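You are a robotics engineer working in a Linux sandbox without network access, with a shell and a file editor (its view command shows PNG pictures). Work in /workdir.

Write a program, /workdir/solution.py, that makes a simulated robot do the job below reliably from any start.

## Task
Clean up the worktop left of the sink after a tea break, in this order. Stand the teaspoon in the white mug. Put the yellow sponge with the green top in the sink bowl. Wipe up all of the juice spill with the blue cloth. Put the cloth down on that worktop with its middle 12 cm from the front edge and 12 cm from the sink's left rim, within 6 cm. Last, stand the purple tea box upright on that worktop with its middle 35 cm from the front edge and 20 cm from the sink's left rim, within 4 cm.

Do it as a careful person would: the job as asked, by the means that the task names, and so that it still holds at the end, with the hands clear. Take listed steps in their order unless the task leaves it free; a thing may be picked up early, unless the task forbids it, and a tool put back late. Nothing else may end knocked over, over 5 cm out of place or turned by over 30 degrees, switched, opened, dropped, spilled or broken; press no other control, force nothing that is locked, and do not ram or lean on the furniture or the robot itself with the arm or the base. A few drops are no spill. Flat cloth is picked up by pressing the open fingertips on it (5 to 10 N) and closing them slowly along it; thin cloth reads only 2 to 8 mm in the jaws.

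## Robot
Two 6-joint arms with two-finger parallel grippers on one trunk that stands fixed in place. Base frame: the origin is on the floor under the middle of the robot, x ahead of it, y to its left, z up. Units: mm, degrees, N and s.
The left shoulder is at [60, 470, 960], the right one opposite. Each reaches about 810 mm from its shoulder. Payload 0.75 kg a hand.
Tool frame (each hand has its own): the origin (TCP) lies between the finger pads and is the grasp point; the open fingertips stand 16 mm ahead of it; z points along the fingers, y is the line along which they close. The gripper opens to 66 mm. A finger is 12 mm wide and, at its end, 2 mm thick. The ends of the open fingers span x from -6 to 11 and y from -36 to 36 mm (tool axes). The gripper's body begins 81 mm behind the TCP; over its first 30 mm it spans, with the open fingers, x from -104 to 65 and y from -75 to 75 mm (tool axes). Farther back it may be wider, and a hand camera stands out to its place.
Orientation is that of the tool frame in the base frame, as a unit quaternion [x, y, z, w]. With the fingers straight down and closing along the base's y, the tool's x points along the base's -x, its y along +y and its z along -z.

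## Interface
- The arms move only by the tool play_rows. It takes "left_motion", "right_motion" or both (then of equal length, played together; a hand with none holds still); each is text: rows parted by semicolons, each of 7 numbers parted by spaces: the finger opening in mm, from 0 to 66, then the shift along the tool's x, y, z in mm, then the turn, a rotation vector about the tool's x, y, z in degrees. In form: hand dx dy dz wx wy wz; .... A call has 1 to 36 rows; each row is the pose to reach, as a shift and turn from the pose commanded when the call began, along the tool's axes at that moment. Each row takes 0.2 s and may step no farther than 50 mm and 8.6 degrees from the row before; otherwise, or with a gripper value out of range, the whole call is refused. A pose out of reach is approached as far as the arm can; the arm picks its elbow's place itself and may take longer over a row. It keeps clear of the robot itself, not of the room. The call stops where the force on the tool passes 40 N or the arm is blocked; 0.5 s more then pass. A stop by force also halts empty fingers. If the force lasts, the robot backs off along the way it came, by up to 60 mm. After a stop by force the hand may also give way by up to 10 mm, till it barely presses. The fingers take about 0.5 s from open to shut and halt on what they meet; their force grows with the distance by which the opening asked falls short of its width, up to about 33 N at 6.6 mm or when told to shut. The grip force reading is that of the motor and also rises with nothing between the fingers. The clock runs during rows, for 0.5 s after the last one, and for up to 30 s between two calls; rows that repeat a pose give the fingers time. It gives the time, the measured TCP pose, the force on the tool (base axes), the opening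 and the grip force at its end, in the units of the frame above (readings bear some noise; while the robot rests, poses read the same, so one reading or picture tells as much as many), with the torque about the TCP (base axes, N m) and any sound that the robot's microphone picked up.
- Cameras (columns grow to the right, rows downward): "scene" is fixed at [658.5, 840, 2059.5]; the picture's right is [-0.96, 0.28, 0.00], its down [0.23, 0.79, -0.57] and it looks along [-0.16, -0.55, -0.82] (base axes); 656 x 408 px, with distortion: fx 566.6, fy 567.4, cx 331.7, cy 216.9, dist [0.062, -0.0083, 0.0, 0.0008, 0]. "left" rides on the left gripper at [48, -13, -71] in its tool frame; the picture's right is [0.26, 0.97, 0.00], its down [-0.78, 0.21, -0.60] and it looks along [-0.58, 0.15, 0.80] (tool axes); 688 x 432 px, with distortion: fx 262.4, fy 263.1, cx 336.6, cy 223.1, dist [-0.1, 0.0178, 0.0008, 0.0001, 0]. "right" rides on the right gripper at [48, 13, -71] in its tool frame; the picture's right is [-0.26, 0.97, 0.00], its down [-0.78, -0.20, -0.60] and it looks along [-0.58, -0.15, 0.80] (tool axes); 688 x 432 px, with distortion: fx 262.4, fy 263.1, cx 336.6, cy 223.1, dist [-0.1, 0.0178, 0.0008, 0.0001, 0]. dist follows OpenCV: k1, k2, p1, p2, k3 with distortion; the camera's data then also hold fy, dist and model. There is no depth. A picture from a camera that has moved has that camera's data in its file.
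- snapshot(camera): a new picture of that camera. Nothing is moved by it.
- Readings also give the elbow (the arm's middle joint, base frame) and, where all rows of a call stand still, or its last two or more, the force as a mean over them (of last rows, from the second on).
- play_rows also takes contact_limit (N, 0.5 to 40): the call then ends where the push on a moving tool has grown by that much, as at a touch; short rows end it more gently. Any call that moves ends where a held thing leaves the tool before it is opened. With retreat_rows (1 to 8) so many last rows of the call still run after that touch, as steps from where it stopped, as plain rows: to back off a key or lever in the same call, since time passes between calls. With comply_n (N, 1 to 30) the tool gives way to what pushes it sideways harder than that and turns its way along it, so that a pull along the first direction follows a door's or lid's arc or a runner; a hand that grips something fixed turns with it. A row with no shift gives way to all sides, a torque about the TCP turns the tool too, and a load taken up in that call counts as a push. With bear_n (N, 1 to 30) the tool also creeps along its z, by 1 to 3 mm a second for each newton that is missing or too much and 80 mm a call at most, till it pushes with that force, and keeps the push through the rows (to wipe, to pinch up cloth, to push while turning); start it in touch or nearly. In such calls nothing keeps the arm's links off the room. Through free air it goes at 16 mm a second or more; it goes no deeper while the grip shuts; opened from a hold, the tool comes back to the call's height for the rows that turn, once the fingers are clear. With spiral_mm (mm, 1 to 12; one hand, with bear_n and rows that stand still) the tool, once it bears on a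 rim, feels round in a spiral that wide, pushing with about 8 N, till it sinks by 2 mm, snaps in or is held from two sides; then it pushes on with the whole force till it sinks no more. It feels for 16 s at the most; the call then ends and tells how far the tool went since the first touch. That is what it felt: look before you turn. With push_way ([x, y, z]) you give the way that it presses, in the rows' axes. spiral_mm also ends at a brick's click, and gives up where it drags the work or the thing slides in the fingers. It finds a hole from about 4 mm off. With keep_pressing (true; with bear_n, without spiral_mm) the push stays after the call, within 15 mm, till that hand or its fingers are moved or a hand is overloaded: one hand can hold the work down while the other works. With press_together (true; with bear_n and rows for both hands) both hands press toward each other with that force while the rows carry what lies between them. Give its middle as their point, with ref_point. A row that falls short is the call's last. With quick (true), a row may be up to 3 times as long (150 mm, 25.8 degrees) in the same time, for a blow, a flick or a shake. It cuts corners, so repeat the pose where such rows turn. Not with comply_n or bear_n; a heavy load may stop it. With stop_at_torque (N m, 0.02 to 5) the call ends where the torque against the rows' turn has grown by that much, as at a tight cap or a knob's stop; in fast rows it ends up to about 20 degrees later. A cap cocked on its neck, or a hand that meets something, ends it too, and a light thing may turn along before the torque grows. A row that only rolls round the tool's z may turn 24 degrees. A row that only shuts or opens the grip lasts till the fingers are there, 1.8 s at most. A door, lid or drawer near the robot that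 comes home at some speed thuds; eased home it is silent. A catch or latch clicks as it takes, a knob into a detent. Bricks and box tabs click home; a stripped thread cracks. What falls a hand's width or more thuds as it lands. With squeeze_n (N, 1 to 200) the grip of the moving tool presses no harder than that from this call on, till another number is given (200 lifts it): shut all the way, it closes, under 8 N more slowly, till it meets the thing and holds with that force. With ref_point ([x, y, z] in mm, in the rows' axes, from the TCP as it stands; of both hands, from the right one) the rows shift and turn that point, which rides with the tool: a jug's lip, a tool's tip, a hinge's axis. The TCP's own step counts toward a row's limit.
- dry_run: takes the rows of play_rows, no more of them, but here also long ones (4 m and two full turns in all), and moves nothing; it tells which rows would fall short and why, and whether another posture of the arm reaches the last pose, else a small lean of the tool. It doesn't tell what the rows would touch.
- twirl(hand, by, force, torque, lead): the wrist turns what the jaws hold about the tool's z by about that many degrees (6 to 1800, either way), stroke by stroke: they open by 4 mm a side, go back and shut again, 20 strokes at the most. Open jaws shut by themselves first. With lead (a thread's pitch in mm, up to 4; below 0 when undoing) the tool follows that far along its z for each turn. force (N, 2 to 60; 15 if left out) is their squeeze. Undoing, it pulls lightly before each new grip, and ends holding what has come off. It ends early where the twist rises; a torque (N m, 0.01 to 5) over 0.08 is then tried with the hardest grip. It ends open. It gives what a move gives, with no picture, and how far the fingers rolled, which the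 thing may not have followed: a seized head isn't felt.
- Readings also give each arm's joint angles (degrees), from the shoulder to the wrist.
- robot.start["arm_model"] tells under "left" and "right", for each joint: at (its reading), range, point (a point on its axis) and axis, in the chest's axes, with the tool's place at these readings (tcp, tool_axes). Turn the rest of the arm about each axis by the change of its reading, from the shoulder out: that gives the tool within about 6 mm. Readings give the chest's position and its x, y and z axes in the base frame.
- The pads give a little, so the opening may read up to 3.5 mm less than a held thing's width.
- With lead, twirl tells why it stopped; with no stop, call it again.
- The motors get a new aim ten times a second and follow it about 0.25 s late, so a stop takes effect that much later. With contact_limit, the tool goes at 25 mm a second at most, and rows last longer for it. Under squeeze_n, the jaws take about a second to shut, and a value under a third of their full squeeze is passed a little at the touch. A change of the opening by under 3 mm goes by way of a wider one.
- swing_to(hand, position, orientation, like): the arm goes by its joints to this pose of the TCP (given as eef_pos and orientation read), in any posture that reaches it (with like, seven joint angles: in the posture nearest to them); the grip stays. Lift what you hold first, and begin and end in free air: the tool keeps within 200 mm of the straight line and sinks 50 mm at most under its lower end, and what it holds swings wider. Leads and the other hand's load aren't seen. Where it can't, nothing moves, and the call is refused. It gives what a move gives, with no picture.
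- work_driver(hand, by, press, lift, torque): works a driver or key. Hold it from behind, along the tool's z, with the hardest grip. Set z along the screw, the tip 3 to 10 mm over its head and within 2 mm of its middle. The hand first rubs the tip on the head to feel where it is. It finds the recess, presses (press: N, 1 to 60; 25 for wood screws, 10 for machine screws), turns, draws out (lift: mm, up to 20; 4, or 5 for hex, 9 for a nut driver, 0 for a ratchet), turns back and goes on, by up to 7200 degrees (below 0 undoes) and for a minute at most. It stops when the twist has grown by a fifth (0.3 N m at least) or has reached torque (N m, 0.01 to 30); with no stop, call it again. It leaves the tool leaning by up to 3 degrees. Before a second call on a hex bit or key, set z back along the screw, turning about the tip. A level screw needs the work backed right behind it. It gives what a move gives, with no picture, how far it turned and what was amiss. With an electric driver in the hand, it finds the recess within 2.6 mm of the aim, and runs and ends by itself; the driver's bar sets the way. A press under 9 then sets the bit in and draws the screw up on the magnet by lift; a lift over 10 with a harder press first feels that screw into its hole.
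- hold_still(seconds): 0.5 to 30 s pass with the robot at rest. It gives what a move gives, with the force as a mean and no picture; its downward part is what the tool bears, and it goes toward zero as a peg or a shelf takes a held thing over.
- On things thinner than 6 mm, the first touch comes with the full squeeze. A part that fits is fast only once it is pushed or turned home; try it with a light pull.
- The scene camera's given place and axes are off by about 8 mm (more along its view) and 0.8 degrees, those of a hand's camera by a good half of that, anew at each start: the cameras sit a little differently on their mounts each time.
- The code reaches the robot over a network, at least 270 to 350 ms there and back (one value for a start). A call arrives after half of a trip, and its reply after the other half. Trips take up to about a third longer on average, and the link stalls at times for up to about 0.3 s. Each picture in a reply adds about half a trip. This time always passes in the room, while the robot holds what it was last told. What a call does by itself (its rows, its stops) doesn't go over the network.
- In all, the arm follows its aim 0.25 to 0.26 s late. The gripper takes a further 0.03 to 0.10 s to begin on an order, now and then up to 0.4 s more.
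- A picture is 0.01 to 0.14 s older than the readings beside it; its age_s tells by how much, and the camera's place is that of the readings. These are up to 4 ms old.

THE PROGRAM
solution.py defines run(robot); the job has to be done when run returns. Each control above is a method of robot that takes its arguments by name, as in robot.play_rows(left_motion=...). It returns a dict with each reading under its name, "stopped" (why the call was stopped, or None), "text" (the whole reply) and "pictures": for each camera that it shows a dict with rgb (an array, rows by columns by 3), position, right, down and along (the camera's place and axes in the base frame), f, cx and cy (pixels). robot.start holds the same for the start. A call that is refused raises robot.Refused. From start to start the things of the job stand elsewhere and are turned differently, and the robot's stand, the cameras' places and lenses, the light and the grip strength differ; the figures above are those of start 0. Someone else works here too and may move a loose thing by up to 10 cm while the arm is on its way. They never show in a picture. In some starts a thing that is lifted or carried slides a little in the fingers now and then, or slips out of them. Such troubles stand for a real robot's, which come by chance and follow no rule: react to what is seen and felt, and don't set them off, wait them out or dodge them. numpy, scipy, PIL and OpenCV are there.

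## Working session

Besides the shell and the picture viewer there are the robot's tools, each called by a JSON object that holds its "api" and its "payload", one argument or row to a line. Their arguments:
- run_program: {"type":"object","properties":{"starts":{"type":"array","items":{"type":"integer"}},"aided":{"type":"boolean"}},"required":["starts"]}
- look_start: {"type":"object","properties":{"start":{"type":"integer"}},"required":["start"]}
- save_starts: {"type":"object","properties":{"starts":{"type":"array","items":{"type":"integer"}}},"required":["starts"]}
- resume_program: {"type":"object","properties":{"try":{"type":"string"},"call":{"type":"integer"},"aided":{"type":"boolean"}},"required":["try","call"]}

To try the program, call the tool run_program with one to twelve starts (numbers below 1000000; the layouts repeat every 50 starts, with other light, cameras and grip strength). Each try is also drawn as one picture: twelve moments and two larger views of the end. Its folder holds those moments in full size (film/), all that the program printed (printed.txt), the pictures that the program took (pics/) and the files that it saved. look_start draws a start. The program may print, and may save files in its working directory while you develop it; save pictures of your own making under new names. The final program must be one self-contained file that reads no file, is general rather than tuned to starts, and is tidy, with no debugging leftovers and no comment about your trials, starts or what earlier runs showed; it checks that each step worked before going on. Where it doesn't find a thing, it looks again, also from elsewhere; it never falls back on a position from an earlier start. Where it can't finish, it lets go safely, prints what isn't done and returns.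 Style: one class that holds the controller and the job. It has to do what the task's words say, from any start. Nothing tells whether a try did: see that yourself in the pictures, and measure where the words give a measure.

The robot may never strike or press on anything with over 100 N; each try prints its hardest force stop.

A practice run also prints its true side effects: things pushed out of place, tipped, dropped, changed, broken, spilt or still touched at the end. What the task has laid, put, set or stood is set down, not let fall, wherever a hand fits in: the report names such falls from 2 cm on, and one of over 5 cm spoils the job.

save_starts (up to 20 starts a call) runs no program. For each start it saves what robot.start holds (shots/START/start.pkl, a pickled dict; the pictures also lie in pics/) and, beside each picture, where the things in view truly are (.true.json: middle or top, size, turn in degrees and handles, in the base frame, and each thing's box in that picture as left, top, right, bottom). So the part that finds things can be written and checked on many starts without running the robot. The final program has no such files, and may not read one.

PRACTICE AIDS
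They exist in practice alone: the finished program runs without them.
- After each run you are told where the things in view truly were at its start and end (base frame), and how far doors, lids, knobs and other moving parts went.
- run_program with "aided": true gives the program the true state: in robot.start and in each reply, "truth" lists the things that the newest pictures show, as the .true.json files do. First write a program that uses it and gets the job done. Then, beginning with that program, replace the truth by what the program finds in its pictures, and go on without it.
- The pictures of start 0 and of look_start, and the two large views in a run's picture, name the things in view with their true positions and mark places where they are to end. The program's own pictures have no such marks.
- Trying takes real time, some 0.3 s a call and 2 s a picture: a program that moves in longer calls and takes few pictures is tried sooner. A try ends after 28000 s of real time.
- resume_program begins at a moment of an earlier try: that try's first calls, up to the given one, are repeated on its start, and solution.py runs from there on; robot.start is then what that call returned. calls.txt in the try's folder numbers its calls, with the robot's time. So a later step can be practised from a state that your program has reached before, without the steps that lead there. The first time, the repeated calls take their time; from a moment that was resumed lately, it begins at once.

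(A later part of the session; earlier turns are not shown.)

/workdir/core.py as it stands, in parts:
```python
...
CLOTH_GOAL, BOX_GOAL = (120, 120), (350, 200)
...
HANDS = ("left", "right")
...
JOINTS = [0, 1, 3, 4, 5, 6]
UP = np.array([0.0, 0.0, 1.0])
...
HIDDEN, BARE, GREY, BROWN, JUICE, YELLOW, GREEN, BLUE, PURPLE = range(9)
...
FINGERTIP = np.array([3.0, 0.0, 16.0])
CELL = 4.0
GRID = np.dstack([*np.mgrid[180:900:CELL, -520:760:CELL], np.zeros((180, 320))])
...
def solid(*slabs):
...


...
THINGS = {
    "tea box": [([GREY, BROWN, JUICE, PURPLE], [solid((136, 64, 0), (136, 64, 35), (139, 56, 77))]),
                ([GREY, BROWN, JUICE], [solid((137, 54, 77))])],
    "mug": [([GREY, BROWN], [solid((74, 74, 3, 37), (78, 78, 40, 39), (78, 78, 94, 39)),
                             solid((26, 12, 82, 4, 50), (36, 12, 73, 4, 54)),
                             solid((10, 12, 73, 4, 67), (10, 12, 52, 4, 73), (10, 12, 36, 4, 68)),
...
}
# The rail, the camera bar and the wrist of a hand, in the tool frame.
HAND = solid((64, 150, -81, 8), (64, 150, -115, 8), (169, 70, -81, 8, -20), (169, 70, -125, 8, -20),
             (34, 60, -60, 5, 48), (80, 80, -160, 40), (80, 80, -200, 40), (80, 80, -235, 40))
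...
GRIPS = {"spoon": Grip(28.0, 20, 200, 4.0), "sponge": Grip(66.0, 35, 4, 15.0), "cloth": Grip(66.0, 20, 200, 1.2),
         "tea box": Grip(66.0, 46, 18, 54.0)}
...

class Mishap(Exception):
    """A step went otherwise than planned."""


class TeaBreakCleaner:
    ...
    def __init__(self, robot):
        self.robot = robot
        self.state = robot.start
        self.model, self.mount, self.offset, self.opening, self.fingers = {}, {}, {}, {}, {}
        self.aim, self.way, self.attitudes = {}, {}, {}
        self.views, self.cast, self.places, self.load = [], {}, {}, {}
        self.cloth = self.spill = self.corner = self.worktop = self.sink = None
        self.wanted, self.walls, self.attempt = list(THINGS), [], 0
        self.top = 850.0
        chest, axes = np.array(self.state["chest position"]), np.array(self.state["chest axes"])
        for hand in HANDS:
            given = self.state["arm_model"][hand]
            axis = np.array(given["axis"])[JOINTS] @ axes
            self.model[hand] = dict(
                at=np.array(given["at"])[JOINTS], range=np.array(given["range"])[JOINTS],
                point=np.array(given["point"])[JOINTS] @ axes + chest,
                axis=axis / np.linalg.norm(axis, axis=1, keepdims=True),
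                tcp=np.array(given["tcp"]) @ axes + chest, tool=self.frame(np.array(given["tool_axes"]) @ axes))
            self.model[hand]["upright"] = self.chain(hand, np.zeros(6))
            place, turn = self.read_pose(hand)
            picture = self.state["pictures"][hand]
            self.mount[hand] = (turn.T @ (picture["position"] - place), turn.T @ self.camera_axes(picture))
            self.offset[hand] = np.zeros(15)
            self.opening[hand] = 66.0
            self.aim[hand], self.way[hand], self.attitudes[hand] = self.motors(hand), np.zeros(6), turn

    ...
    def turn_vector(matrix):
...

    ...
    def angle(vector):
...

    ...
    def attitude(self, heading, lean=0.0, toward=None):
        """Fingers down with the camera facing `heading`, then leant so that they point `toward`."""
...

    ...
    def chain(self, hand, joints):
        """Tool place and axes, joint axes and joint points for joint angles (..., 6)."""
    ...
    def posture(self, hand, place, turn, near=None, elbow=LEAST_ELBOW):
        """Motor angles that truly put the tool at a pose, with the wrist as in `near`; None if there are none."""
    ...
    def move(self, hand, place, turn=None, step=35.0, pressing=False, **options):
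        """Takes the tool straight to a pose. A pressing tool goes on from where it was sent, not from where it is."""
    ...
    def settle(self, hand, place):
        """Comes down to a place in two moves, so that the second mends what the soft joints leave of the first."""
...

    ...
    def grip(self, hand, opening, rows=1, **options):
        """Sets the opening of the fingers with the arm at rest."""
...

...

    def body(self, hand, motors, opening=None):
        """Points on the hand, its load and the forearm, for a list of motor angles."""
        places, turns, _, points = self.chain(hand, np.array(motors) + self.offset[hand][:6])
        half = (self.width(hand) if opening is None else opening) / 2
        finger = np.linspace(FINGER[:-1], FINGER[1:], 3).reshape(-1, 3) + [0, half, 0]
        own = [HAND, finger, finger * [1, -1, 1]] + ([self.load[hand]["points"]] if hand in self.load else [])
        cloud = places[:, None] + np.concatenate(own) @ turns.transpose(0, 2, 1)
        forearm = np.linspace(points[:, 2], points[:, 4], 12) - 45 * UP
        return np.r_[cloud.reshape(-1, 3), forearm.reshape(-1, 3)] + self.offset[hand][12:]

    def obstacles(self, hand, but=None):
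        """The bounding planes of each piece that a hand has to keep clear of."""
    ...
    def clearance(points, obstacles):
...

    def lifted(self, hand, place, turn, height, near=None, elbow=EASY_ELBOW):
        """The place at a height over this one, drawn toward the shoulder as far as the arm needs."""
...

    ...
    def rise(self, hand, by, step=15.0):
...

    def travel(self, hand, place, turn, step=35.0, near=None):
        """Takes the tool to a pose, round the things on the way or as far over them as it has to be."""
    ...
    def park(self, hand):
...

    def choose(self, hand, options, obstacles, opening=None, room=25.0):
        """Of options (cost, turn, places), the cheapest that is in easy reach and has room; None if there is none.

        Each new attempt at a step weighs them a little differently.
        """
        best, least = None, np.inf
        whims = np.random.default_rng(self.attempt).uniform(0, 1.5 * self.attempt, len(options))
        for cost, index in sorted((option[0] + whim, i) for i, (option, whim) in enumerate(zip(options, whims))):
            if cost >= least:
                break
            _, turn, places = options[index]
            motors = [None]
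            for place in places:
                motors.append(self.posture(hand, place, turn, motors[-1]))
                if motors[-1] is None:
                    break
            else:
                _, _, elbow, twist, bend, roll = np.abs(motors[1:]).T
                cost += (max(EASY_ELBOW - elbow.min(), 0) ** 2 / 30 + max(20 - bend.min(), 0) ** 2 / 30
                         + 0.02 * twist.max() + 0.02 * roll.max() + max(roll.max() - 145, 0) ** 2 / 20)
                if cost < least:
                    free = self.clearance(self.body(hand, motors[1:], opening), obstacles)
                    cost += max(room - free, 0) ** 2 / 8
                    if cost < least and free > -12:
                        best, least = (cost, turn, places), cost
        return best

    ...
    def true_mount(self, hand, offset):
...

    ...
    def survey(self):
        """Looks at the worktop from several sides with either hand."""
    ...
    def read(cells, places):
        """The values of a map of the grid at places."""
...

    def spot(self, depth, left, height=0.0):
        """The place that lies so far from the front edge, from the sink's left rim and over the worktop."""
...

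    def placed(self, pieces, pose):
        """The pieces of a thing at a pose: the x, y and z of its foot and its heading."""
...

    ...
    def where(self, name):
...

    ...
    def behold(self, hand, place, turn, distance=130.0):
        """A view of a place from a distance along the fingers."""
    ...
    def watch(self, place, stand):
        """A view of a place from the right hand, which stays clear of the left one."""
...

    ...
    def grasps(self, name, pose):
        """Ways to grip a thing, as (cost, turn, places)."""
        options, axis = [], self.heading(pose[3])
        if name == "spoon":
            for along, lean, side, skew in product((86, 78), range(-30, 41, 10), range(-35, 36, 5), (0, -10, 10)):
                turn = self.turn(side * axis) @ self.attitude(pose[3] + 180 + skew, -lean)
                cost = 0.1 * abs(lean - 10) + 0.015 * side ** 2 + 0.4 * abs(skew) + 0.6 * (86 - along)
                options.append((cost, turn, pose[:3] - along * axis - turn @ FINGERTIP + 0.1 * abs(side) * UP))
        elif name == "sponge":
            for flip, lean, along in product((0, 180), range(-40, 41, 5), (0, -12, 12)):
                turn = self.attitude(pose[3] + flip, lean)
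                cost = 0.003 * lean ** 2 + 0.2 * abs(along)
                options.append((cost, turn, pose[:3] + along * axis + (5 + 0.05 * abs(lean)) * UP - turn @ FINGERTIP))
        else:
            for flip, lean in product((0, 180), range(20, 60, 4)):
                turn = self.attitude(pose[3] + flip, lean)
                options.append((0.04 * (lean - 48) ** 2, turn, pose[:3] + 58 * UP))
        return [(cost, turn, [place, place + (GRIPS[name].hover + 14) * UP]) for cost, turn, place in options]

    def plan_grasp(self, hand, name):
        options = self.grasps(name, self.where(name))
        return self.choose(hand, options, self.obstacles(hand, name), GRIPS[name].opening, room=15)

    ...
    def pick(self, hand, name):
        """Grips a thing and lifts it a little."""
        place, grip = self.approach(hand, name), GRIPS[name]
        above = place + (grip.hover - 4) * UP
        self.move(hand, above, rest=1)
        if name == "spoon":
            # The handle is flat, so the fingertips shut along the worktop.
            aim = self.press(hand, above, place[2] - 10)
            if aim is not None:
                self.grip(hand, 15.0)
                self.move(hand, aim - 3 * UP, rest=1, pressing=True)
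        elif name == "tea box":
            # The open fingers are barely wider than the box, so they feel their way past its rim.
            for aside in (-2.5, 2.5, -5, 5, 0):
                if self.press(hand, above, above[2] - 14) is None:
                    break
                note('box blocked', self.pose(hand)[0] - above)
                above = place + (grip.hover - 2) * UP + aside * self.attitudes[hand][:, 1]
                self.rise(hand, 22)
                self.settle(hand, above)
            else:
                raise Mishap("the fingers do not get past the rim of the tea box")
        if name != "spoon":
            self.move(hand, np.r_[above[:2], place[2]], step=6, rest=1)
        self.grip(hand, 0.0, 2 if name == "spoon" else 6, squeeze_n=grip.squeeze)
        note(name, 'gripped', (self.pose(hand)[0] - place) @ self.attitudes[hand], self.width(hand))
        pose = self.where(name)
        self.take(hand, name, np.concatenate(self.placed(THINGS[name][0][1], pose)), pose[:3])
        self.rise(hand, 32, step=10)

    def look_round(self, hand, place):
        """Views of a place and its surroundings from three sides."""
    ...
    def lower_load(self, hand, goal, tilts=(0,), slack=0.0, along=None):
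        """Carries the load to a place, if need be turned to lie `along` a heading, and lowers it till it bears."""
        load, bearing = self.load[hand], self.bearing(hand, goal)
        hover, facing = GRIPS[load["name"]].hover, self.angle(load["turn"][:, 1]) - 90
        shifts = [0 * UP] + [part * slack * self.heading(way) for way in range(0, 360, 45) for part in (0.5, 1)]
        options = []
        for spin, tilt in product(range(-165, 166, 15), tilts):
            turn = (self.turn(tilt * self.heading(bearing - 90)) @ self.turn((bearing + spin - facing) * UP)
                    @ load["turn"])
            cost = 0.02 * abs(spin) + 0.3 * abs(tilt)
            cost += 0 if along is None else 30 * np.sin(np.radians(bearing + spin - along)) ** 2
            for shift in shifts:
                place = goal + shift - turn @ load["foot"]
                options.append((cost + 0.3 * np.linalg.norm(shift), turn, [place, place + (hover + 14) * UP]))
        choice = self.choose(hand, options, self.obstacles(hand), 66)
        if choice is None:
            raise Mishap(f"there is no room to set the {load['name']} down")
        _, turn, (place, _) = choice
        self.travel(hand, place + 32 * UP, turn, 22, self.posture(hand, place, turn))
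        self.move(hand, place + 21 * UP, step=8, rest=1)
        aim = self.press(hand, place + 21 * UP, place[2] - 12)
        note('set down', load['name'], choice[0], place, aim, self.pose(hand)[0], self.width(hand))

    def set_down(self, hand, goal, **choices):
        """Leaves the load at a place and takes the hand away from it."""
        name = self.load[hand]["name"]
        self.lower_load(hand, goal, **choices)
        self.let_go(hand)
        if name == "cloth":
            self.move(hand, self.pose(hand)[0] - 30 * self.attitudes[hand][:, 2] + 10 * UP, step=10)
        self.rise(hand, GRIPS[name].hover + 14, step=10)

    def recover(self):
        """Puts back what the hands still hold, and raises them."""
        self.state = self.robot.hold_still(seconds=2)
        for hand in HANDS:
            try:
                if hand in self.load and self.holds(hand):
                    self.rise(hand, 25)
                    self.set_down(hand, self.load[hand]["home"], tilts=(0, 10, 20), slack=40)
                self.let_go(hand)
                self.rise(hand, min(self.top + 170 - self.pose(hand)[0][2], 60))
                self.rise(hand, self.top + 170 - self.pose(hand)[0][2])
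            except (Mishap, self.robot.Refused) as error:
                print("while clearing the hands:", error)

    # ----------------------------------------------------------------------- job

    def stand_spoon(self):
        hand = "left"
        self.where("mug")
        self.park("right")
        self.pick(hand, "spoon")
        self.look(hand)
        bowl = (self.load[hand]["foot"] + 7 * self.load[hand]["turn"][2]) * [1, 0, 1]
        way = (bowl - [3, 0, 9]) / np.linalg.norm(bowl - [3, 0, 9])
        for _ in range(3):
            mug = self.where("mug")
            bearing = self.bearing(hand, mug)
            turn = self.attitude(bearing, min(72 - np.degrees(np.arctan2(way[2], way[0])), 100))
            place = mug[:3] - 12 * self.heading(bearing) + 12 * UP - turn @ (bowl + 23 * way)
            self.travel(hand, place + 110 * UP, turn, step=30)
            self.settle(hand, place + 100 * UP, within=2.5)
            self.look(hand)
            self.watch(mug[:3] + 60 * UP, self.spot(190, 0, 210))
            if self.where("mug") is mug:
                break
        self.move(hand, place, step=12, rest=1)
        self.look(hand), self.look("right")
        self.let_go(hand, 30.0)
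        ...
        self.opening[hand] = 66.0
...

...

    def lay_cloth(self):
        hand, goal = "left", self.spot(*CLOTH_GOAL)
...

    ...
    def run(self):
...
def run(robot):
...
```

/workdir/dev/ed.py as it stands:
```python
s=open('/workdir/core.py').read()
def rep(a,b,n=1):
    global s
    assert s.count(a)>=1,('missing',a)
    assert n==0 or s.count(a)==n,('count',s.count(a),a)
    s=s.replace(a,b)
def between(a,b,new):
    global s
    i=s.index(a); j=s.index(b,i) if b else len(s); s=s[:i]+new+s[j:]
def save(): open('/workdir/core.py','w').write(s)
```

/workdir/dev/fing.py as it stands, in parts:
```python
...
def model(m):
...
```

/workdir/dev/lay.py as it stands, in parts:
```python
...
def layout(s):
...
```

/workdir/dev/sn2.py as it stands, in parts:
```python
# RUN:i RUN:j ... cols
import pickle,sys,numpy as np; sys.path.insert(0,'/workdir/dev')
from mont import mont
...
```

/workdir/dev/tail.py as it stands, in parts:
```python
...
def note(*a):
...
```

View /workdir/v/a.jpg

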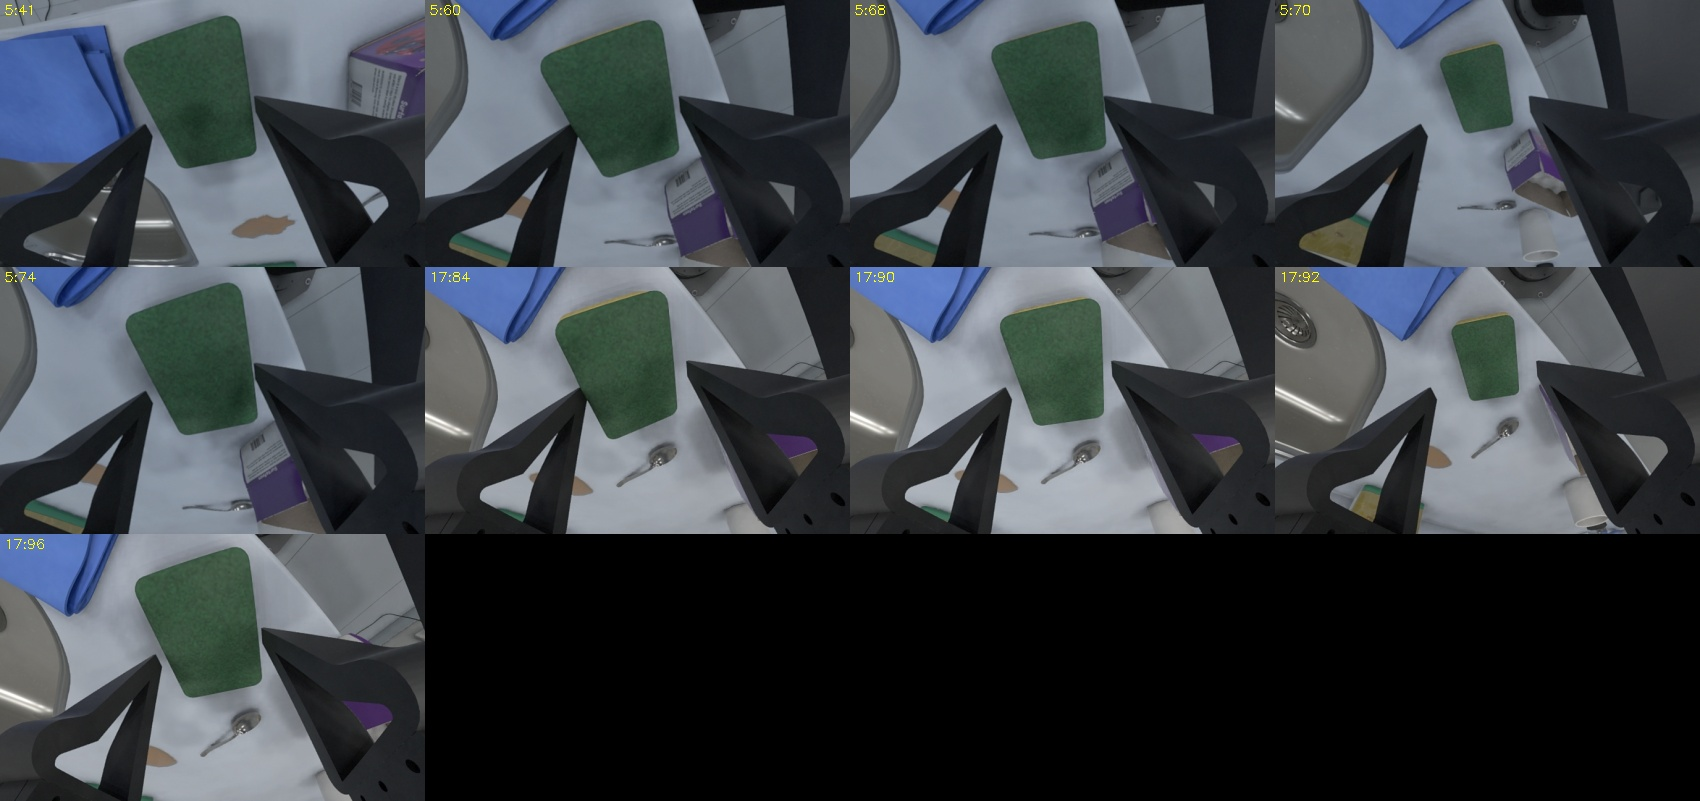

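```bash
cd /workdir
cat > /tmp/e2.py <<'E'
import sys; sys.path.insert(0,'/workdir/dev')
from ed import *
import ed
head,body=ed.s.split('class Mishap'); ed.s=head+'class Mishap'+body.replace('THINGS[','self.shapes[')
rep('self.wanted, self.walls, self.attempt = list(THINGS), [], 0','self.shapes, self.wanted, self.walls, self.attempt = dict(THINGS), list(THINGS), [], 0')
rep('# The rail, the camera','SPONGE_ON_ITS_SIDE = [([GREEN, YELLOW], [solid((92, 30, 2, 5), (92, 30, 64, 5))])]\n# The rail, the camera')
rep('def body(self, hand, motors, opening=None):','def body(self, hand, motors, opening=None, loaded=True):')
rep('''        own = [HAND, finger, finger * [1, -1, 1]] + ([self.load[hand]["points"]] if hand in self.load else [])
''','''        own = [HAND, finger, finger * [1, -1, 1]]
        own += [self.load[hand]["points"]] if loaded and hand in self.load else []
''')
rep('def choose(self, hand, options, obstacles, opening=None, room=25.0):','def choose(self, hand, options, obstacles, room=15.0, **form):')
rep('self.body(hand, motors[1:], opening)','self.body(hand, motors[1:], **form)')
rep('GRIPS[name].opening, room=15)','opening=GRIPS[name].opening)')
rep('self.obstacles(hand), 66)','self.obstacles(hand), 25, opening=66)')
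between('''            for along, lean, side, skew in product((86''','''        elif name == "sponge":
            for flip''','''            for flip, along, lean, side, skew in product((0, 180), (86, 78), range(-30, 41, 10), range(-35, 36, 7),
                                                         (0, -10, 10)):
                turn = self.turn(side * axis) @ self.attitude(pose[3] + flip + skew, lean, pose[3] + skew)
                cost = 0.1 * abs(lean - 10) + 0.01 * min(lean, 0) ** 2 + 0.015 * side ** 2 + 0.4 * abs(skew)
                cost += 0.6 * (86 - along) + (0 if flip else 3)
                options.append((cost, turn, pose[:3] - along * axis - turn @ FINGERTIP + 0.1 * abs(side) * UP))
''')
rep('''        pose = self.where(name)
        self.take(''','''        if name == "sponge":
            self.shapes[name] = SPONGE_ON_ITS_SIDE if self.width(hand) < 36 else THINGS[name]
        pose = self.where(name)
        self.take(''')
rep('''        self.rise(hand, GRIPS[name].hover + 14, step=10)

''','''        self.rise(hand, GRIPS[name].hover + 14, step=10)
        if name == "sponge":
            self.shed_sponge(hand)

    def shed_sponge(self, hand):
        """Makes sure that the sponge does not cling to a fingertip, while it cannot yet fall from it."""
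        place, turn = self.pose(hand)[0], self.attitudes[hand]

        def clings(side):
            self.move(hand, place + 12 * side * turn[:, 1], turn, step=12, rest=1)
            view = self.look(hand)
            tip = self.project(view, FINGERTIP + [0, 33 * side, 0], self.true_mount(hand, self.offset[hand]))
            pixels = np.argwhere(np.isin(self.colours(view), [GREEN, YELLOW]))[:, ::-1]
            note('clings', side, (np.linalg.norm(pixels - tip, axis=1) < 18).sum())
            return (np.linalg.norm(pixels - tip, axis=1) < 18).sum() > 15

        for _ in range(6):
            if not (clings(1) or clings(-1)):
                return
            self.move(hand, place - 14 * UP, turn, step=12)
            for opening in (36.0, 66.0, 36.0, 66.0):
                self.grip(hand, opening)
            self.move(hand, place - 33 * UP, turn, step=8)
            for by in (25, -25, 0):
                self.move(hand, place - 33 * UP, turn @ self.turn(by * UP))
            self.move(hand, place, turn, step=10)

''')
between('    def stand_spoon(self','    def lay_cloth','''    def plan_insertion(self, hand):
        """How to hold the spoon over the mug, bowl down, and where it then touches the mug's floor."""
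        load, mug = self.load[hand], self.where("mug")
        bowl = load["foot"] + 7 * load["turn"][2]
        way = (bowl - [3, 0, 12]) * [1, 0, 1]
        end = bowl * [1, 0, 1] + 23 * way / np.linalg.norm(way)
        options = []
        for spin, slope, inward in product(range(-75, 76, 15), (66, 72, 78, 84), (8, 14)):
            heading, lean = self.bearing(hand, mug) + spin, slope - np.degrees(np.arctan2(way[2], abs(way[0])))
            turn = self.attitude(heading + (0 if way[0] > 0 else 180), lean, heading)
            place = mug[:3] - inward * self.heading(heading) + 8 * UP - turn @ end
            if lean < 96:
                options.append((0.03 * abs(spin + 20) + 0.1 * abs(slope - 72), turn,
                                [place + height * UP for height in (0, 60, 120)]))
        choice = self.choose(hand, options, self.obstacles(hand), loaded=False)
        if choice is None or choice[0] > 30:
            load["home"] = load["home"] - 70 * self.heading(self.bearing(hand, load["home"]))
            raise Mishap("the spoon has to be gripped anew to go into the mug")
        note('insertion', choice[0])
        return choice[1], choice[2][0]

    def insert_spoon(self, hand):
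        for _ in range(3):
            mug, (turn, place) = self.where("mug"), self.plan_insertion(hand)
            self.travel(hand, place + 120 * UP, turn, 30, self.posture(hand, place, turn))
            self.settle(hand, place + 105 * UP)
            self.look(hand)
            self.watch(mug[:3] + 60 * UP, self.spot(190, 0, 210))
            if self.where("mug") is mug:
                break
        self.move(hand, place + 21 * UP, step=12, rest=1)
        aim = self.press(hand, place + 21 * UP, place[2], lag=3)
        note('spoon down', aim, self.pose(hand)[0] - place)
        self.look(hand), self.look("right")
        self.let_go(hand, 30.0)
        self.move(hand, self.pose(hand)[0] - 45 * turn[:, 2] + 10 * UP, step=15)
        self.opening[hand] = 66.0
        self.rise(hand, 60, step=25)

    def stand_spoon(self):
        hand = "left"
        self.where("mug")
        self.park("right")
        self.pick(hand, "spoon")
        self.look(hand)
        self.insert_spoon(hand)
        self.wanted.remove("spoon")
        self.park("right")
        self.look_round(hand, self.where("mug")[:3] + 110 * UP)

    def sink_sponge(self):
        if self.plan_grasp("right", "sponge") is None:
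            self.park("right")
            self.pick("left", "sponge")
            between = self.spot(80, 0) * [1, 0, 1] + [0, 50, 0]
            self.set_down("left", between, slack=50, along=self.bearing("right", between))
            self.places["sponge"] = np.r_[self.pose("left")[0][:2], self.top, self.angle(self.attitudes["left"][:, 0])]
        self.park("left")
        self.pick("right", "sponge")
        goal = self.spot(self.sink + 155, -160, -138)
        walls = [self.spot(*np.meshgrid(depths, lefts, (-200, 0))).reshape(-1, 3)
                 for depths, lefts in (((0, self.sink + 40), (-600, 0)), ((0, 600), (-55, 0)))]
        self.walls = [ConvexHull(wall).equations for wall in walls]
        self.set_down("right", goal, tilts=(0, 6, 12, 18), slack=30)
        view = self.behold("right", goal, self.attitude(self.bearing("right", goal), 20), 230)
        self.walls = []
        shown = self.share([view], [GREEN, YELLOW], goal[2] + 20 - self.top) > 0.5
        area = (shown & (np.linalg.norm(GRID[..., :2] - goal[:2], axis=2) < 150)).sum() * CELL ** 2
        note('sponge area', area)
        if not 1500 < area < 14000:
            raise Mishap("the sponge is not to be seen in the sink")
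        self.wanted.remove("sponge")

    def pinch_cloth(self, hand):
        """Presses the open fingertips on the cloth's middle, closes them along it and lifts it."""
        for _ in range(3):
            if self.cloth is None:
                raise Mishap("the cloth is not to be seen")
            middle = self.cloth.mean(0)
            bearing = self.bearing(hand, middle)
            view = self.behold(hand, middle + 30 * self.heading(bearing), self.attitude(bearing, 40), 170)
            self.cloth = self.find_cloth([view])
            if self.cloth is None:
                self.cloth = self.find_cloth([view] + self.look_round(hand, middle))
            if self.cloth is not None and np.linalg.norm(self.cloth.mean(0) - middle) < 20:
                break
        else:
            raise Mishap("the cloth does not stay in its place")
        options = []
        for inward, spin in product(range(0, 71, 10), (-5, -20, 10, -40, 30)):
            turn = self.attitude(bearing + spin, 45)
            place = middle - inward * self.heading(bearing) + 8 * UP - turn @ [8, 0, 16]
            options.append((0.15 * inward + 0.1 * abs(spin), turn, [place, place + 30 * UP]))
        choice = self.choose(hand, options, self.obstacles(hand, "cloth"), opening=66)
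        if choice is None:
            raise Mishap(f"the {hand} hand cannot get at the cloth")
        _, turn, (place, above) = choice
        self.travel(hand, above, turn, 25, self.posture(hand, place, turn))
        self.move(hand, place + 10 * UP, step=8, rest=1)
        aim = self.press(hand, place + 10 * UP, place[2] - 20, lag=13)
        note('cloth', middle, place, aim, self.pose(hand)[0])
        for opening in (55.0, 44.0, 33.0, 22.0, 11.0, 0.0):
            self.grip(hand, opening, squeeze_n=200)
        note('cloth width', self.width(hand))
        self.take(hand, "cloth", 0.85 * self.cloth[::9] + 0.15 * middle, middle)
        self.cloth = None
        self.rise(hand, 55)

    def wipe_spill(self):
        hand = "left"
        self.park("right")
        self.pinch_cloth(hand)
        for _ in range(4):
            middle = self.spill.mean(0)
            bearing = self.bearing(hand, middle)
            options = []
            for spin, lean, margin, inward in product(range(-60, 61, 15), (47, 41), (35, 20, 5), (0, 10, 20, 30)):
                turn = self.attitude(bearing + spin, lean)
                axes = self.turn((bearing + spin) * UP)
                (near, right, _), (far, left, _) = np.percentile((self.spill - middle) @ axes, (0, 100), axis=0)
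                lanes = (near + far) / 2 + np.array([0, 0, -0.25, -0.25, 0.25, 0.25]) * (far - near)
                ends = np.array([right - margin, left + margin])[[0, 1, 1, 0, 0, 1]]
                tips = np.c_[np.minimum(lanes, lanes.max() - inward), ends, np.full(6, 15)]
                cost = 0.05 * abs(spin) + 0.3 * (47 - lean) + 0.3 * (35 - margin) + 0.3 * inward
                options.append((cost, turn, middle + tips @ axes.T - turn @ [8, 0, 16]))
            choice = self.choose(hand, options, self.obstacles(hand))
            if choice is None:
                raise Mishap("the cloth cannot get at the spill")
            _, turn, places = choice
            self.travel(hand, self.lifted(hand, places[0], turn, places[0][2] + 40), turn, step=25)
            self.move(hand, places[0] + 12 * UP, step=10, rest=1)
            aim = self.press(hand, places[0] + 12 * UP, places[0][2] - 25, lag=9)
            if aim is None:
                raise Mishap("the cloth does not meet the worktop")
            note('wipe', choice[0], aim - places[0], self.pose(hand)[0])
            for place in places[1:]:
                self.move(hand, place + aim - places[0], step=12, pressing=True)
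            self.rise(hand, 50)
            self.travel(hand, self.pose(hand)[0] - 170 * self.heading(bearing) + 90 * UP, turn, step=25)
            views = [self.watch(middle, self.spot(*stand)) for stand in ((120, -70, 220), (250, -80, 190))]
            left, seen = self.find_juice(views)
            note('juice left', len(left), 'seen', (self.read(seen, self.spill) > 0.6).mean())
            self.spill = left
            self.park("right")
            if len(self.spill) < 3:
                return
        raise Mishap("some juice is left")

''')
save()
E
python3 /tmp/e2.py; cat > dev/mock.py <<'E'
# kinematic mock: python3 mock.py first last [jitter]
import sys,io,contextlib,time; sys.path[:0]=['/workdir','/workdir/dev']
import core,pickle,numpy as np; from core import *; from lay import layout
np.set_printoptions(precision=0,suppress=True,linewidth=200)
N=[]; core.note=lambda *a:N.append(a)
class R:
    class Refused(Exception): pass
    def hold_still(s,**k): return s.start
START=pickle.load(open('/workdir/shots/0/start.pkl','rb'))
MUGS={5:(139,433,88),10:(152,444,124),14:(250,470,0),16:(160,450,150),17:(162,508,168)}
class M(TeaBreakCleaner):
    def __init__(s,n,seed=None):
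        r=R(); r.start=START; s.q={h:np.array(START[h+'_joint angles'])[JOINTS] for h in HANDS}; super().__init__(r)
        fx,ry,P,T=layout(n); s.corner=np.array([fx,ry,850.]); s.worktop=np.eye(3); s.sink=116
        C=np.array(T['sponge']['corners']); P['sponge'][3]=s.angle(max([C[1]-C[0],C[2]-C[1]],key=lambda v:np.linalg.norm(v[:2])))
        if 'mug' not in P: m=MUGS[n]; P['mug']=np.array([fx+m[0],ry+m[1],850,m[2]])
        if seed is not None:
            g=np.random.default_rng(seed*100+n)
            for h in HANDS: s.offset[h][:6]=g.normal(0,[1,.3,.3,2,2,2])
            for k in P:
                for _ in range(50):
                    p=P[k]+np.r_[g.uniform(-30,30,2),0,g.uniform(0,360)]; pts=np.concatenate(s.placed(THINGS[k][0][1],p))
                    O=[ConvexHull(x).equations for o in P if o!=k for x in s.placed(THINGS[o][0][1],P[o])]
                    if s.clearance(pts,O)>12 and pts[:,0].min()>fx-12: P[k]=p; break
        s.T=P; s.P0={k:v.copy() for k,v in P.items()}
        xy=GRID[...,:2]-[fx,ry]; s.tc=GRID[(abs(xy[...,0]-54)<52)&(abs(xy[...,1]+103)<105)]+850*UP
        s.ts=GRID[np.hypot((xy[...,0]-311)/38,(xy[...,1]-138)/50)<1]+850*UP; s.W={}; s.rows=0; s.tag=''; s.pos=[]
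    def warn(s,k,v):
        import inspect; st=[f.function for f in inspect.stack(0)[2:7]]; k=k+'@'+'<'.join(x[:9] for x in st if x not in('move','run','<module>','<listcomp>'))[:40]; s.W[k]=min(s.W.get(k,1e9),round(v))
    def motors(s,h,pose=None): return s.q[h]
    def width(s,h): return s.opening[h] or {'spoon':7.4,'sponge':55,'cloth':9,'tea box':60}[s.tag]
    def pick(s,h,n): s.tag=n; super().pick(h,n)
    def pinch_cloth(s,h): s.tag='cloth'; super().pinch_cloth(h)
    def play(s,h,path,rest=0,**o):
        if not len(path): return
        Q=np.r_[[s.q[h]],path]; s.rows+=len(path); p,t=s.chain(h,Q+s.offset[h][:6])[:2]; lo,hi=s.model[h]['range'].T
        if np.linalg.norm(np.diff(p,axis=0),axis=1).max()>46 or np.linalg.norm(s.turn_vector(t[1:]@t[:-1].transpose(0,2,1)),axis=1).max()>8: s.warn('ROW',0)
        m=np.minimum(Q-lo,hi-Q).min()
        if m<1: s.warn('limit',m)
        if Q[:,2].min()<36: s.warn('elbow',Q[:,2].min())
        if np.abs(Q[:,4]).min()<6 or np.ptp(np.sign(Q[:,4])): s.warn('wrist',np.abs(Q[:,4]).min())
        B=s.body(h,Q); Bh=(p[:,None]+HAND@t.transpose(0,2,1)).reshape(-1,3); over=lambda B:(B[:,0]>s.corner[0])&((B[:,1]>s.corner[1]-55)|(B[:,0]<s.corner[0]+150))
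        for X,lim in((B,846),(Bh,858)):
            if over(X).any() and X[over(X),2].min()<lim and s.tag!='cloth': s.warn('top',X[over(X),2].min()-850)
        if B[:,0].min()<150: s.warn('trunk',B[:,0].min()) if (Bh[:,0]<150).any() else 0
        for k,v in s.T.items():
            X=Bh if k==s.tag or (k,s.tag)==('mug','spoon') and p[:,2].min()<1065 and np.ptp(p[:,:2],axis=0).max()<50 else B
            d=s.clearance(X,[ConvexHull(x).equations for x in s.placed(THINGS[k][0][1],v)])
            if d<5: s.warn('hit '+k,d)
        if h in s.load and s.tag=='tea box':
            tl=np.degrees(np.arccos((t[:,2]@s.load[h]['turn'][2]).clip(-1,1))).max()
            if tl>4: s.warn('tilt',-tl)
        s.q[h]=s.aim[h]=Q[-1]
    def press(s,h,place,lowest,lag=4):
        if s.tag=='tea box' and h not in s.load: return None
        a=np.r_[place[:2],lowest+{3:0,4:11,13:20,9:22}[lag]]; s.move(h,a); return a
    def take(s,h,n,pts,foot):
        s.yaw0=s.T.pop(n)[3] if n!='cloth' else 0; super().take(h,n,pts,foot); s.pos.append(f'{n[:3]}{h[0]}:ln{np.degrees(np.arccos(-s.attitudes[h][2,2])):.0f},e{s.q[h][2]:.0f}')
    def let_go(s,h,opening=66.):
        if h in s.load:
            L=s.load[h]; p,t=s.pose(h); f=p+t@L['foot']
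            if L['name']=='cloth': s.tc=(p+L['points']@t.T)*[1,1,0]+850*UP
            elif abs(f[2]-850)<15: s.T[L['name']]=np.r_[f[:2],850,s.yaw0+s.angle((t@L['turn'].T)[:,0])]
            if L['name'] in('cloth','tea box'): s.pos.append('d%.0f'%np.linalg.norm((f-s.spot(*(CLOTH_GOAL if L['name']=='cloth' else BOX_GOAL)))[:2]))
        super().let_go(h,opening)
    def look(s,h): return {'hand':h}
    def glance(s,h): return s.look(h)
    def colours(s,v): return np.zeros((4,4))
    def project(s,*a): return np.zeros(2)
    def locate(s,n,v,near=None): return s.T.get(n)
    def evidence(s,*a): pass
    def refine(s,n,p,*a): return p
    def support(s,*a): return 1,1
    def spoon_stands(s,*a): return 'spoon' not in s.T
    def sponge_in_sink(s,*a): return 'sponge' not in s.T
    def share(s,*a): return np.linalg.norm(GRID[...,:2]-s.spot(270,-160)[:2],axis=2)<40
    def find_cloth(s,v): return s.tc
    def find_juice(s,v): return s.ts[:0],np.ones(GRID.shape[:2])*2
    def take_stock(s):
        s.tag=''; s.survey(); s.places=dict(s.T); s.cloth,s.spill=s.tc,s.ts
if __name__=='__main__':
  for seed in ([None] if len(sys.argv)<4 else map(int,sys.argv[3].split(','))):
    for n in range(int(sys.argv[1]),int(sys.argv[2])+1):
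        m=M(n,seed); f=io.StringIO(); t=time.time()
        try:
            with contextlib.redirect_stdout(f): m.run()
        except Mishap as e: print('CRASH',e)
        msg=list(dict.fromkeys(l.split(': ',1)[-1][:45] for l in f.getvalue().split('\n') if l and l!='The job is done.'))
        if seed is None or m.W or msg: print(n,seed or '',' '.join(m.pos) if seed is None else '',m.W or '',msg or '','%.0fs'%(time.time()-t))
E
python3 dev/mock.py 0 19
```

```text
0  spol:ln20,e83 spol:ln10,e52 spor:ln10,e55 clol:ln45,e54 d0 teal:ln48,e72 d0 {'top@pick<pick<stand_spo': -5, 'top@rise<pick<pick<stand_spo': -5, 'hit mug@travel<lower_loa<set_down<recover': -15, 'top@press<lower_loa<set_down<recover': -6, 'top@rise<set_down<recover': -6, 'wrist@travel<insert_sp<stand_spo': 6, 'wrist@travel<behold<look_roun<stand_spo': 4, 'hit tea box@pick<pick<stand_box': -2, 'hit tea box@rise<set_down<stand_box': -3} ['the spoon has to be gripped anew to go into t'] 2s
1  spol:ln0,e94 spol:ln0,e58 spor:ln15,e55 clol:ln45,e64 d0 teal:ln48,e133 d0 {'wrist@travel<insert_sp<stand_spo': 1, 'wrist@travel<behold<look_roun<stand_spo': 2, 'hit tea box@pick<pick<stand_box': -2, 'hit tea box@rise<set_down<stand_box': -3}  1s
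2  spol:ln0,e59 spor:ln25,e55 clol:ln45,e54 d0 teal:ln48,e62 d0 {'wrist@travel<insert_sp<stand_spo': 1, 'wrist@travel<behold<look_roun<stand_spo': 2, 'hit tea box@pick<pick<stand_box': -2, 'hit tea box@rise<set_down<stand_box': -3}  1s
3  spol:ln0,e51 spor:ln30,e60 clol:ln45,e54 d0 teal:ln48,e80 d16 {'wrist@travel<insert_sp<stand_spo': 1, 'wrist@travel<behold<look_roun<stand_spo': 2, 'hit mug@wipe_spil': 3, 'hit tea box@pick<pick<stand_box': -2, 'hit tea box@rise<set_down<stand_box': -3}  1s
4  spol:ln10,e84 spor:ln10,e62 clol:ln45,e53 d0 teal:ln44,e135 d0 {'wrist@travel<insert_sp<stand_spo': 1, 'wrist@travel<behold<look_roun<stand_spo': 3, 'hit tea box@pick<pick<stand_box': 1, 'hit tea box@rise<set_down<stand_box': 1}  1s
5  spol:ln10,e55 spor:lnnan,e65 clol:ln45,e48 d15 teal:ln44,e131 d0 {'wrist@travel<insert_sp<stand_spo': 3, 'wrist@travel<behold<look_roun<stand_spo': 3, 'hit tea box@pick<pick<stand_box': 1, 'hit tea box@rise<set_down<stand_box': 1}  1s
6  spol:ln12,e65 spor:ln40,e52 clol:ln45,e64 d0 teal:ln48,e139 d0 {'top@pick<pick<stand_spo': -4, 'wrist@travel<insert_sp<stand_spo': 2, 'wrist@travel<behold<look_roun<stand_spo': 4, 'trunk@travel<behold<approach<pick<pick': -13, 'trunk@travel<approach<pick<pick<sink_spon': 76, 'trunk@settle<approach<pick<pick': 114, 'trunk@pick<pick<sink_spon': 114, 'trunk@rise<pick<pick<sink_spon': 114, 'limit@travel<lower_loa<set_down<sink_spon': -11, 'elbow@travel<lower_loa<set_down<sink_spon': 14, 'trunk@travel<lower_loa<set_down<sink_spon': 82, 'hit tea box@pick<pick<stand_box': -2, 'hit tea box@rise<set_down<stand_box': -3}  1s
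7  spol:ln20,e54 spol:ln20,e55 spol:ln12,e55 spor:ln40,e50 clol:ln45,e54 d0 teal:ln48,e116 d0 {'hit tea box@travel<approach<pick<pick<stand_spo': 1, 'hit tea box@settle<approach<pick<pick': 4, 'hit tea box@pick<pick<stand_spo': 4, 'hit tea box@press<pick<pick<stand_spo': 4, 'top@pick<pick<stand_spo': -5, 'top@rise<pick<pick<stand_spo': -5, 'hit tea box@rise<pick<pick<stand_spo': -3, 'hit tea box@rise<recover': -3, 'hit tea box@travel<lower_loa<set_down<recover': -1, 'top@press<lower_loa<set_down<recover': -6, 'top@rise<set_down<recover': -9, 'wrist@travel<insert_sp<stand_spo': 1, 'wrist@travel<behold<look_roun<stand_spo': 1, 'hit tea box@wipe_spil': -2, 'trunk@travel<behold<approach<pick<pick': 77, 'trunk@travel<approach<pick<pick<stand_box': 77, 'hit tea box@pick<pick<stand_box': -2, 'hit tea box@rise<set_down<stand_box': -3} ['the spoon has to be gripped anew to go into t'] 4s
8  spol:ln12,e57 spol:lnnan,e73 spor:ln25,e60 clol:ln45,e54 d0 teal:ln48,e130 d8 {'top@pick<pick<stand_spo': -4, 'wrist@travel<insert_sp<stand_spo': 4, 'hit mug@press<insert_sp<stand_spo': 5, 'hit mug@insert_sp<stand_spo': 5, 'wrist@travel<behold<look_roun<stand_spo': 1, 'trunk@travel<behold<approach<pick<pick': 40, 'trunk@travel<approach<pick<pick<stand_box': 40, 'hit tea box@pick<pick<stand_box': -2, 'hit tea box@rise<set_down<stand_box': -3}  1s
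9  spol:ln17,e51 spor:ln15,e56 clol:ln45,e53 d0 teal:ln48,e126 d0 {'top@pick<pick<stand_spo': -5, 'wrist@travel<insert_sp<stand_spo': 2, 'wrist@travel<behold<look_roun<stand_spo': 5, 'hit tea box@pick<pick<stand_box': -2, 'hit tea box@rise<set_down<stand_box': -3}  1s
10  spol:ln7,e93 spor:ln10,e57 clol:ln45,e65 d0 teal:ln48,e131 d0 {'hit tea box@pick<pick<stand_box': -2, 'hit tea box@rise<set_down<stand_box': -3}  1s
11  spol:ln10,e68 spor:ln5,e55 clol:ln45,e48 d0 teal:ln48,e128 d0 {'wrist@travel<insert_sp<stand_spo': 1, 'wrist@travel<behold<look_roun<stand_spo': 3, 'hit tea box@pick<pick<stand_box': -2, 'hit tea box@rise<set_down<stand_box': -3}  1s
12  spol:ln10,e51 spol:ln0,e67 spor:ln15,e55 clol:ln45,e48 d0 teal:ln48,e123 d0 {'wrist@travel<insert_sp<stand_spo': 2, 'wrist@travel<behold<look_roun<stand_spo': 3, 'trunk@travel<behold<approach<pick<pick': 64, 'trunk@travel<approach<pick<pick<stand_box': 64, 'hit tea box@pick<pick<stand_box': -2, 'hit tea box@rise<set_down<stand_box': -3}  1s
13  spol:ln10,e77 spor:ln10,e59 clol:ln45,e48 d0 teal:ln48,e81 d0 {'wrist@travel<insert_sp<stand_spo': 2, 'wrist@travel<behold<look_roun<stand_spo': 3, 'hit tea box@pick<pick<stand_box': -2, 'hit tea box@rise<set_down<stand_box': -3}  1s
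14  spol:ln12,e72 spor:ln15,e55 clol:ln45,e64 d0 teal:ln48,e139 d0 {'top@pick<pick<stand_spo': -4, 'wrist@travel<insert_sp<stand_spo': 3, 'wrist@travel<behold<look_roun<stand_spo': 4, 'hit tea box@pick<pick<stand_box': -2, 'hit tea box@rise<set_down<stand_box': -3}  1s
15  spol:ln7,e60 spor:ln10,e61 clol:ln45,e53 d0 teal:ln48,e128 d0 {'wrist@travel<insert_sp<stand_spo': 2, 'wrist@travel<behold<look_roun<stand_spo': 2, 'hit tea box@pick<pick<stand_box': -2, 'hit tea box@rise<set_down<stand_box': -3}  1s
16  spol:ln20,e78 spol:ln0,e58 spor:ln10,e56 clol:ln45,e53 d0 teal:ln48,e90 d0 {'top@pick<pick<stand_spo': -5, 'top@rise<pick<pick<stand_spo': -5, 'hit mug@travel<lower_loa<set_down<recover': -10, 'top@press<lower_loa<set_down<recover': -6, 'top@rise<set_down<recover': -6, 'hit tea box@pick<pick<stand_box': -2, 'hit tea box@rise<set_down<stand_box': -3} ['the spoon has to be gripped anew to go into t'] 2s
17  spol:ln12,e49 spor:ln10,e48 clol:ln45,e53 d0 teal:ln48,e73 d0 {'top@pick<pick<stand_spo': -4, 'wrist@travel<insert_sp<stand_spo': 2, 'hit mug@insert_sp<stand_spo': -1, 'hit mug@press<insert_sp<stand_spo': 2, 'wrist@travel<behold<look_roun<stand_spo': 0, 'hit tea box@pick<pick<stand_box': -2, 'hit tea box@rise<set_down<stand_box': -3}  1s/workdir/dev/mock.py:58: RuntimeWarning: invalid value encountered in arccos
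  s.yaw0=s.T.pop(n)[3] if n!='cloth' else 0; super().take(h,n,pts,foot); s.pos.append(f'{n[:3]}{h[0]}:ln{np.degrees(np.arccos(-s.attitudes[h][2,2])):.0f},e{s.q[h][2]:.0f}')
Traceback (most recent call last):
  File "/workdir/dev/mock.py", line 84, in <module>
    m=M(n,seed); f=io.StringIO(); t=time.time()
  File "/workdir/dev/mock.py", line 16, in __init__
    if 'mug' not in P: m=MUGS[n]; P['mug']=np.array([fx+m[0],ry+m[1],850,m[2]])
                         ~~~~^^^
KeyError: 18
```

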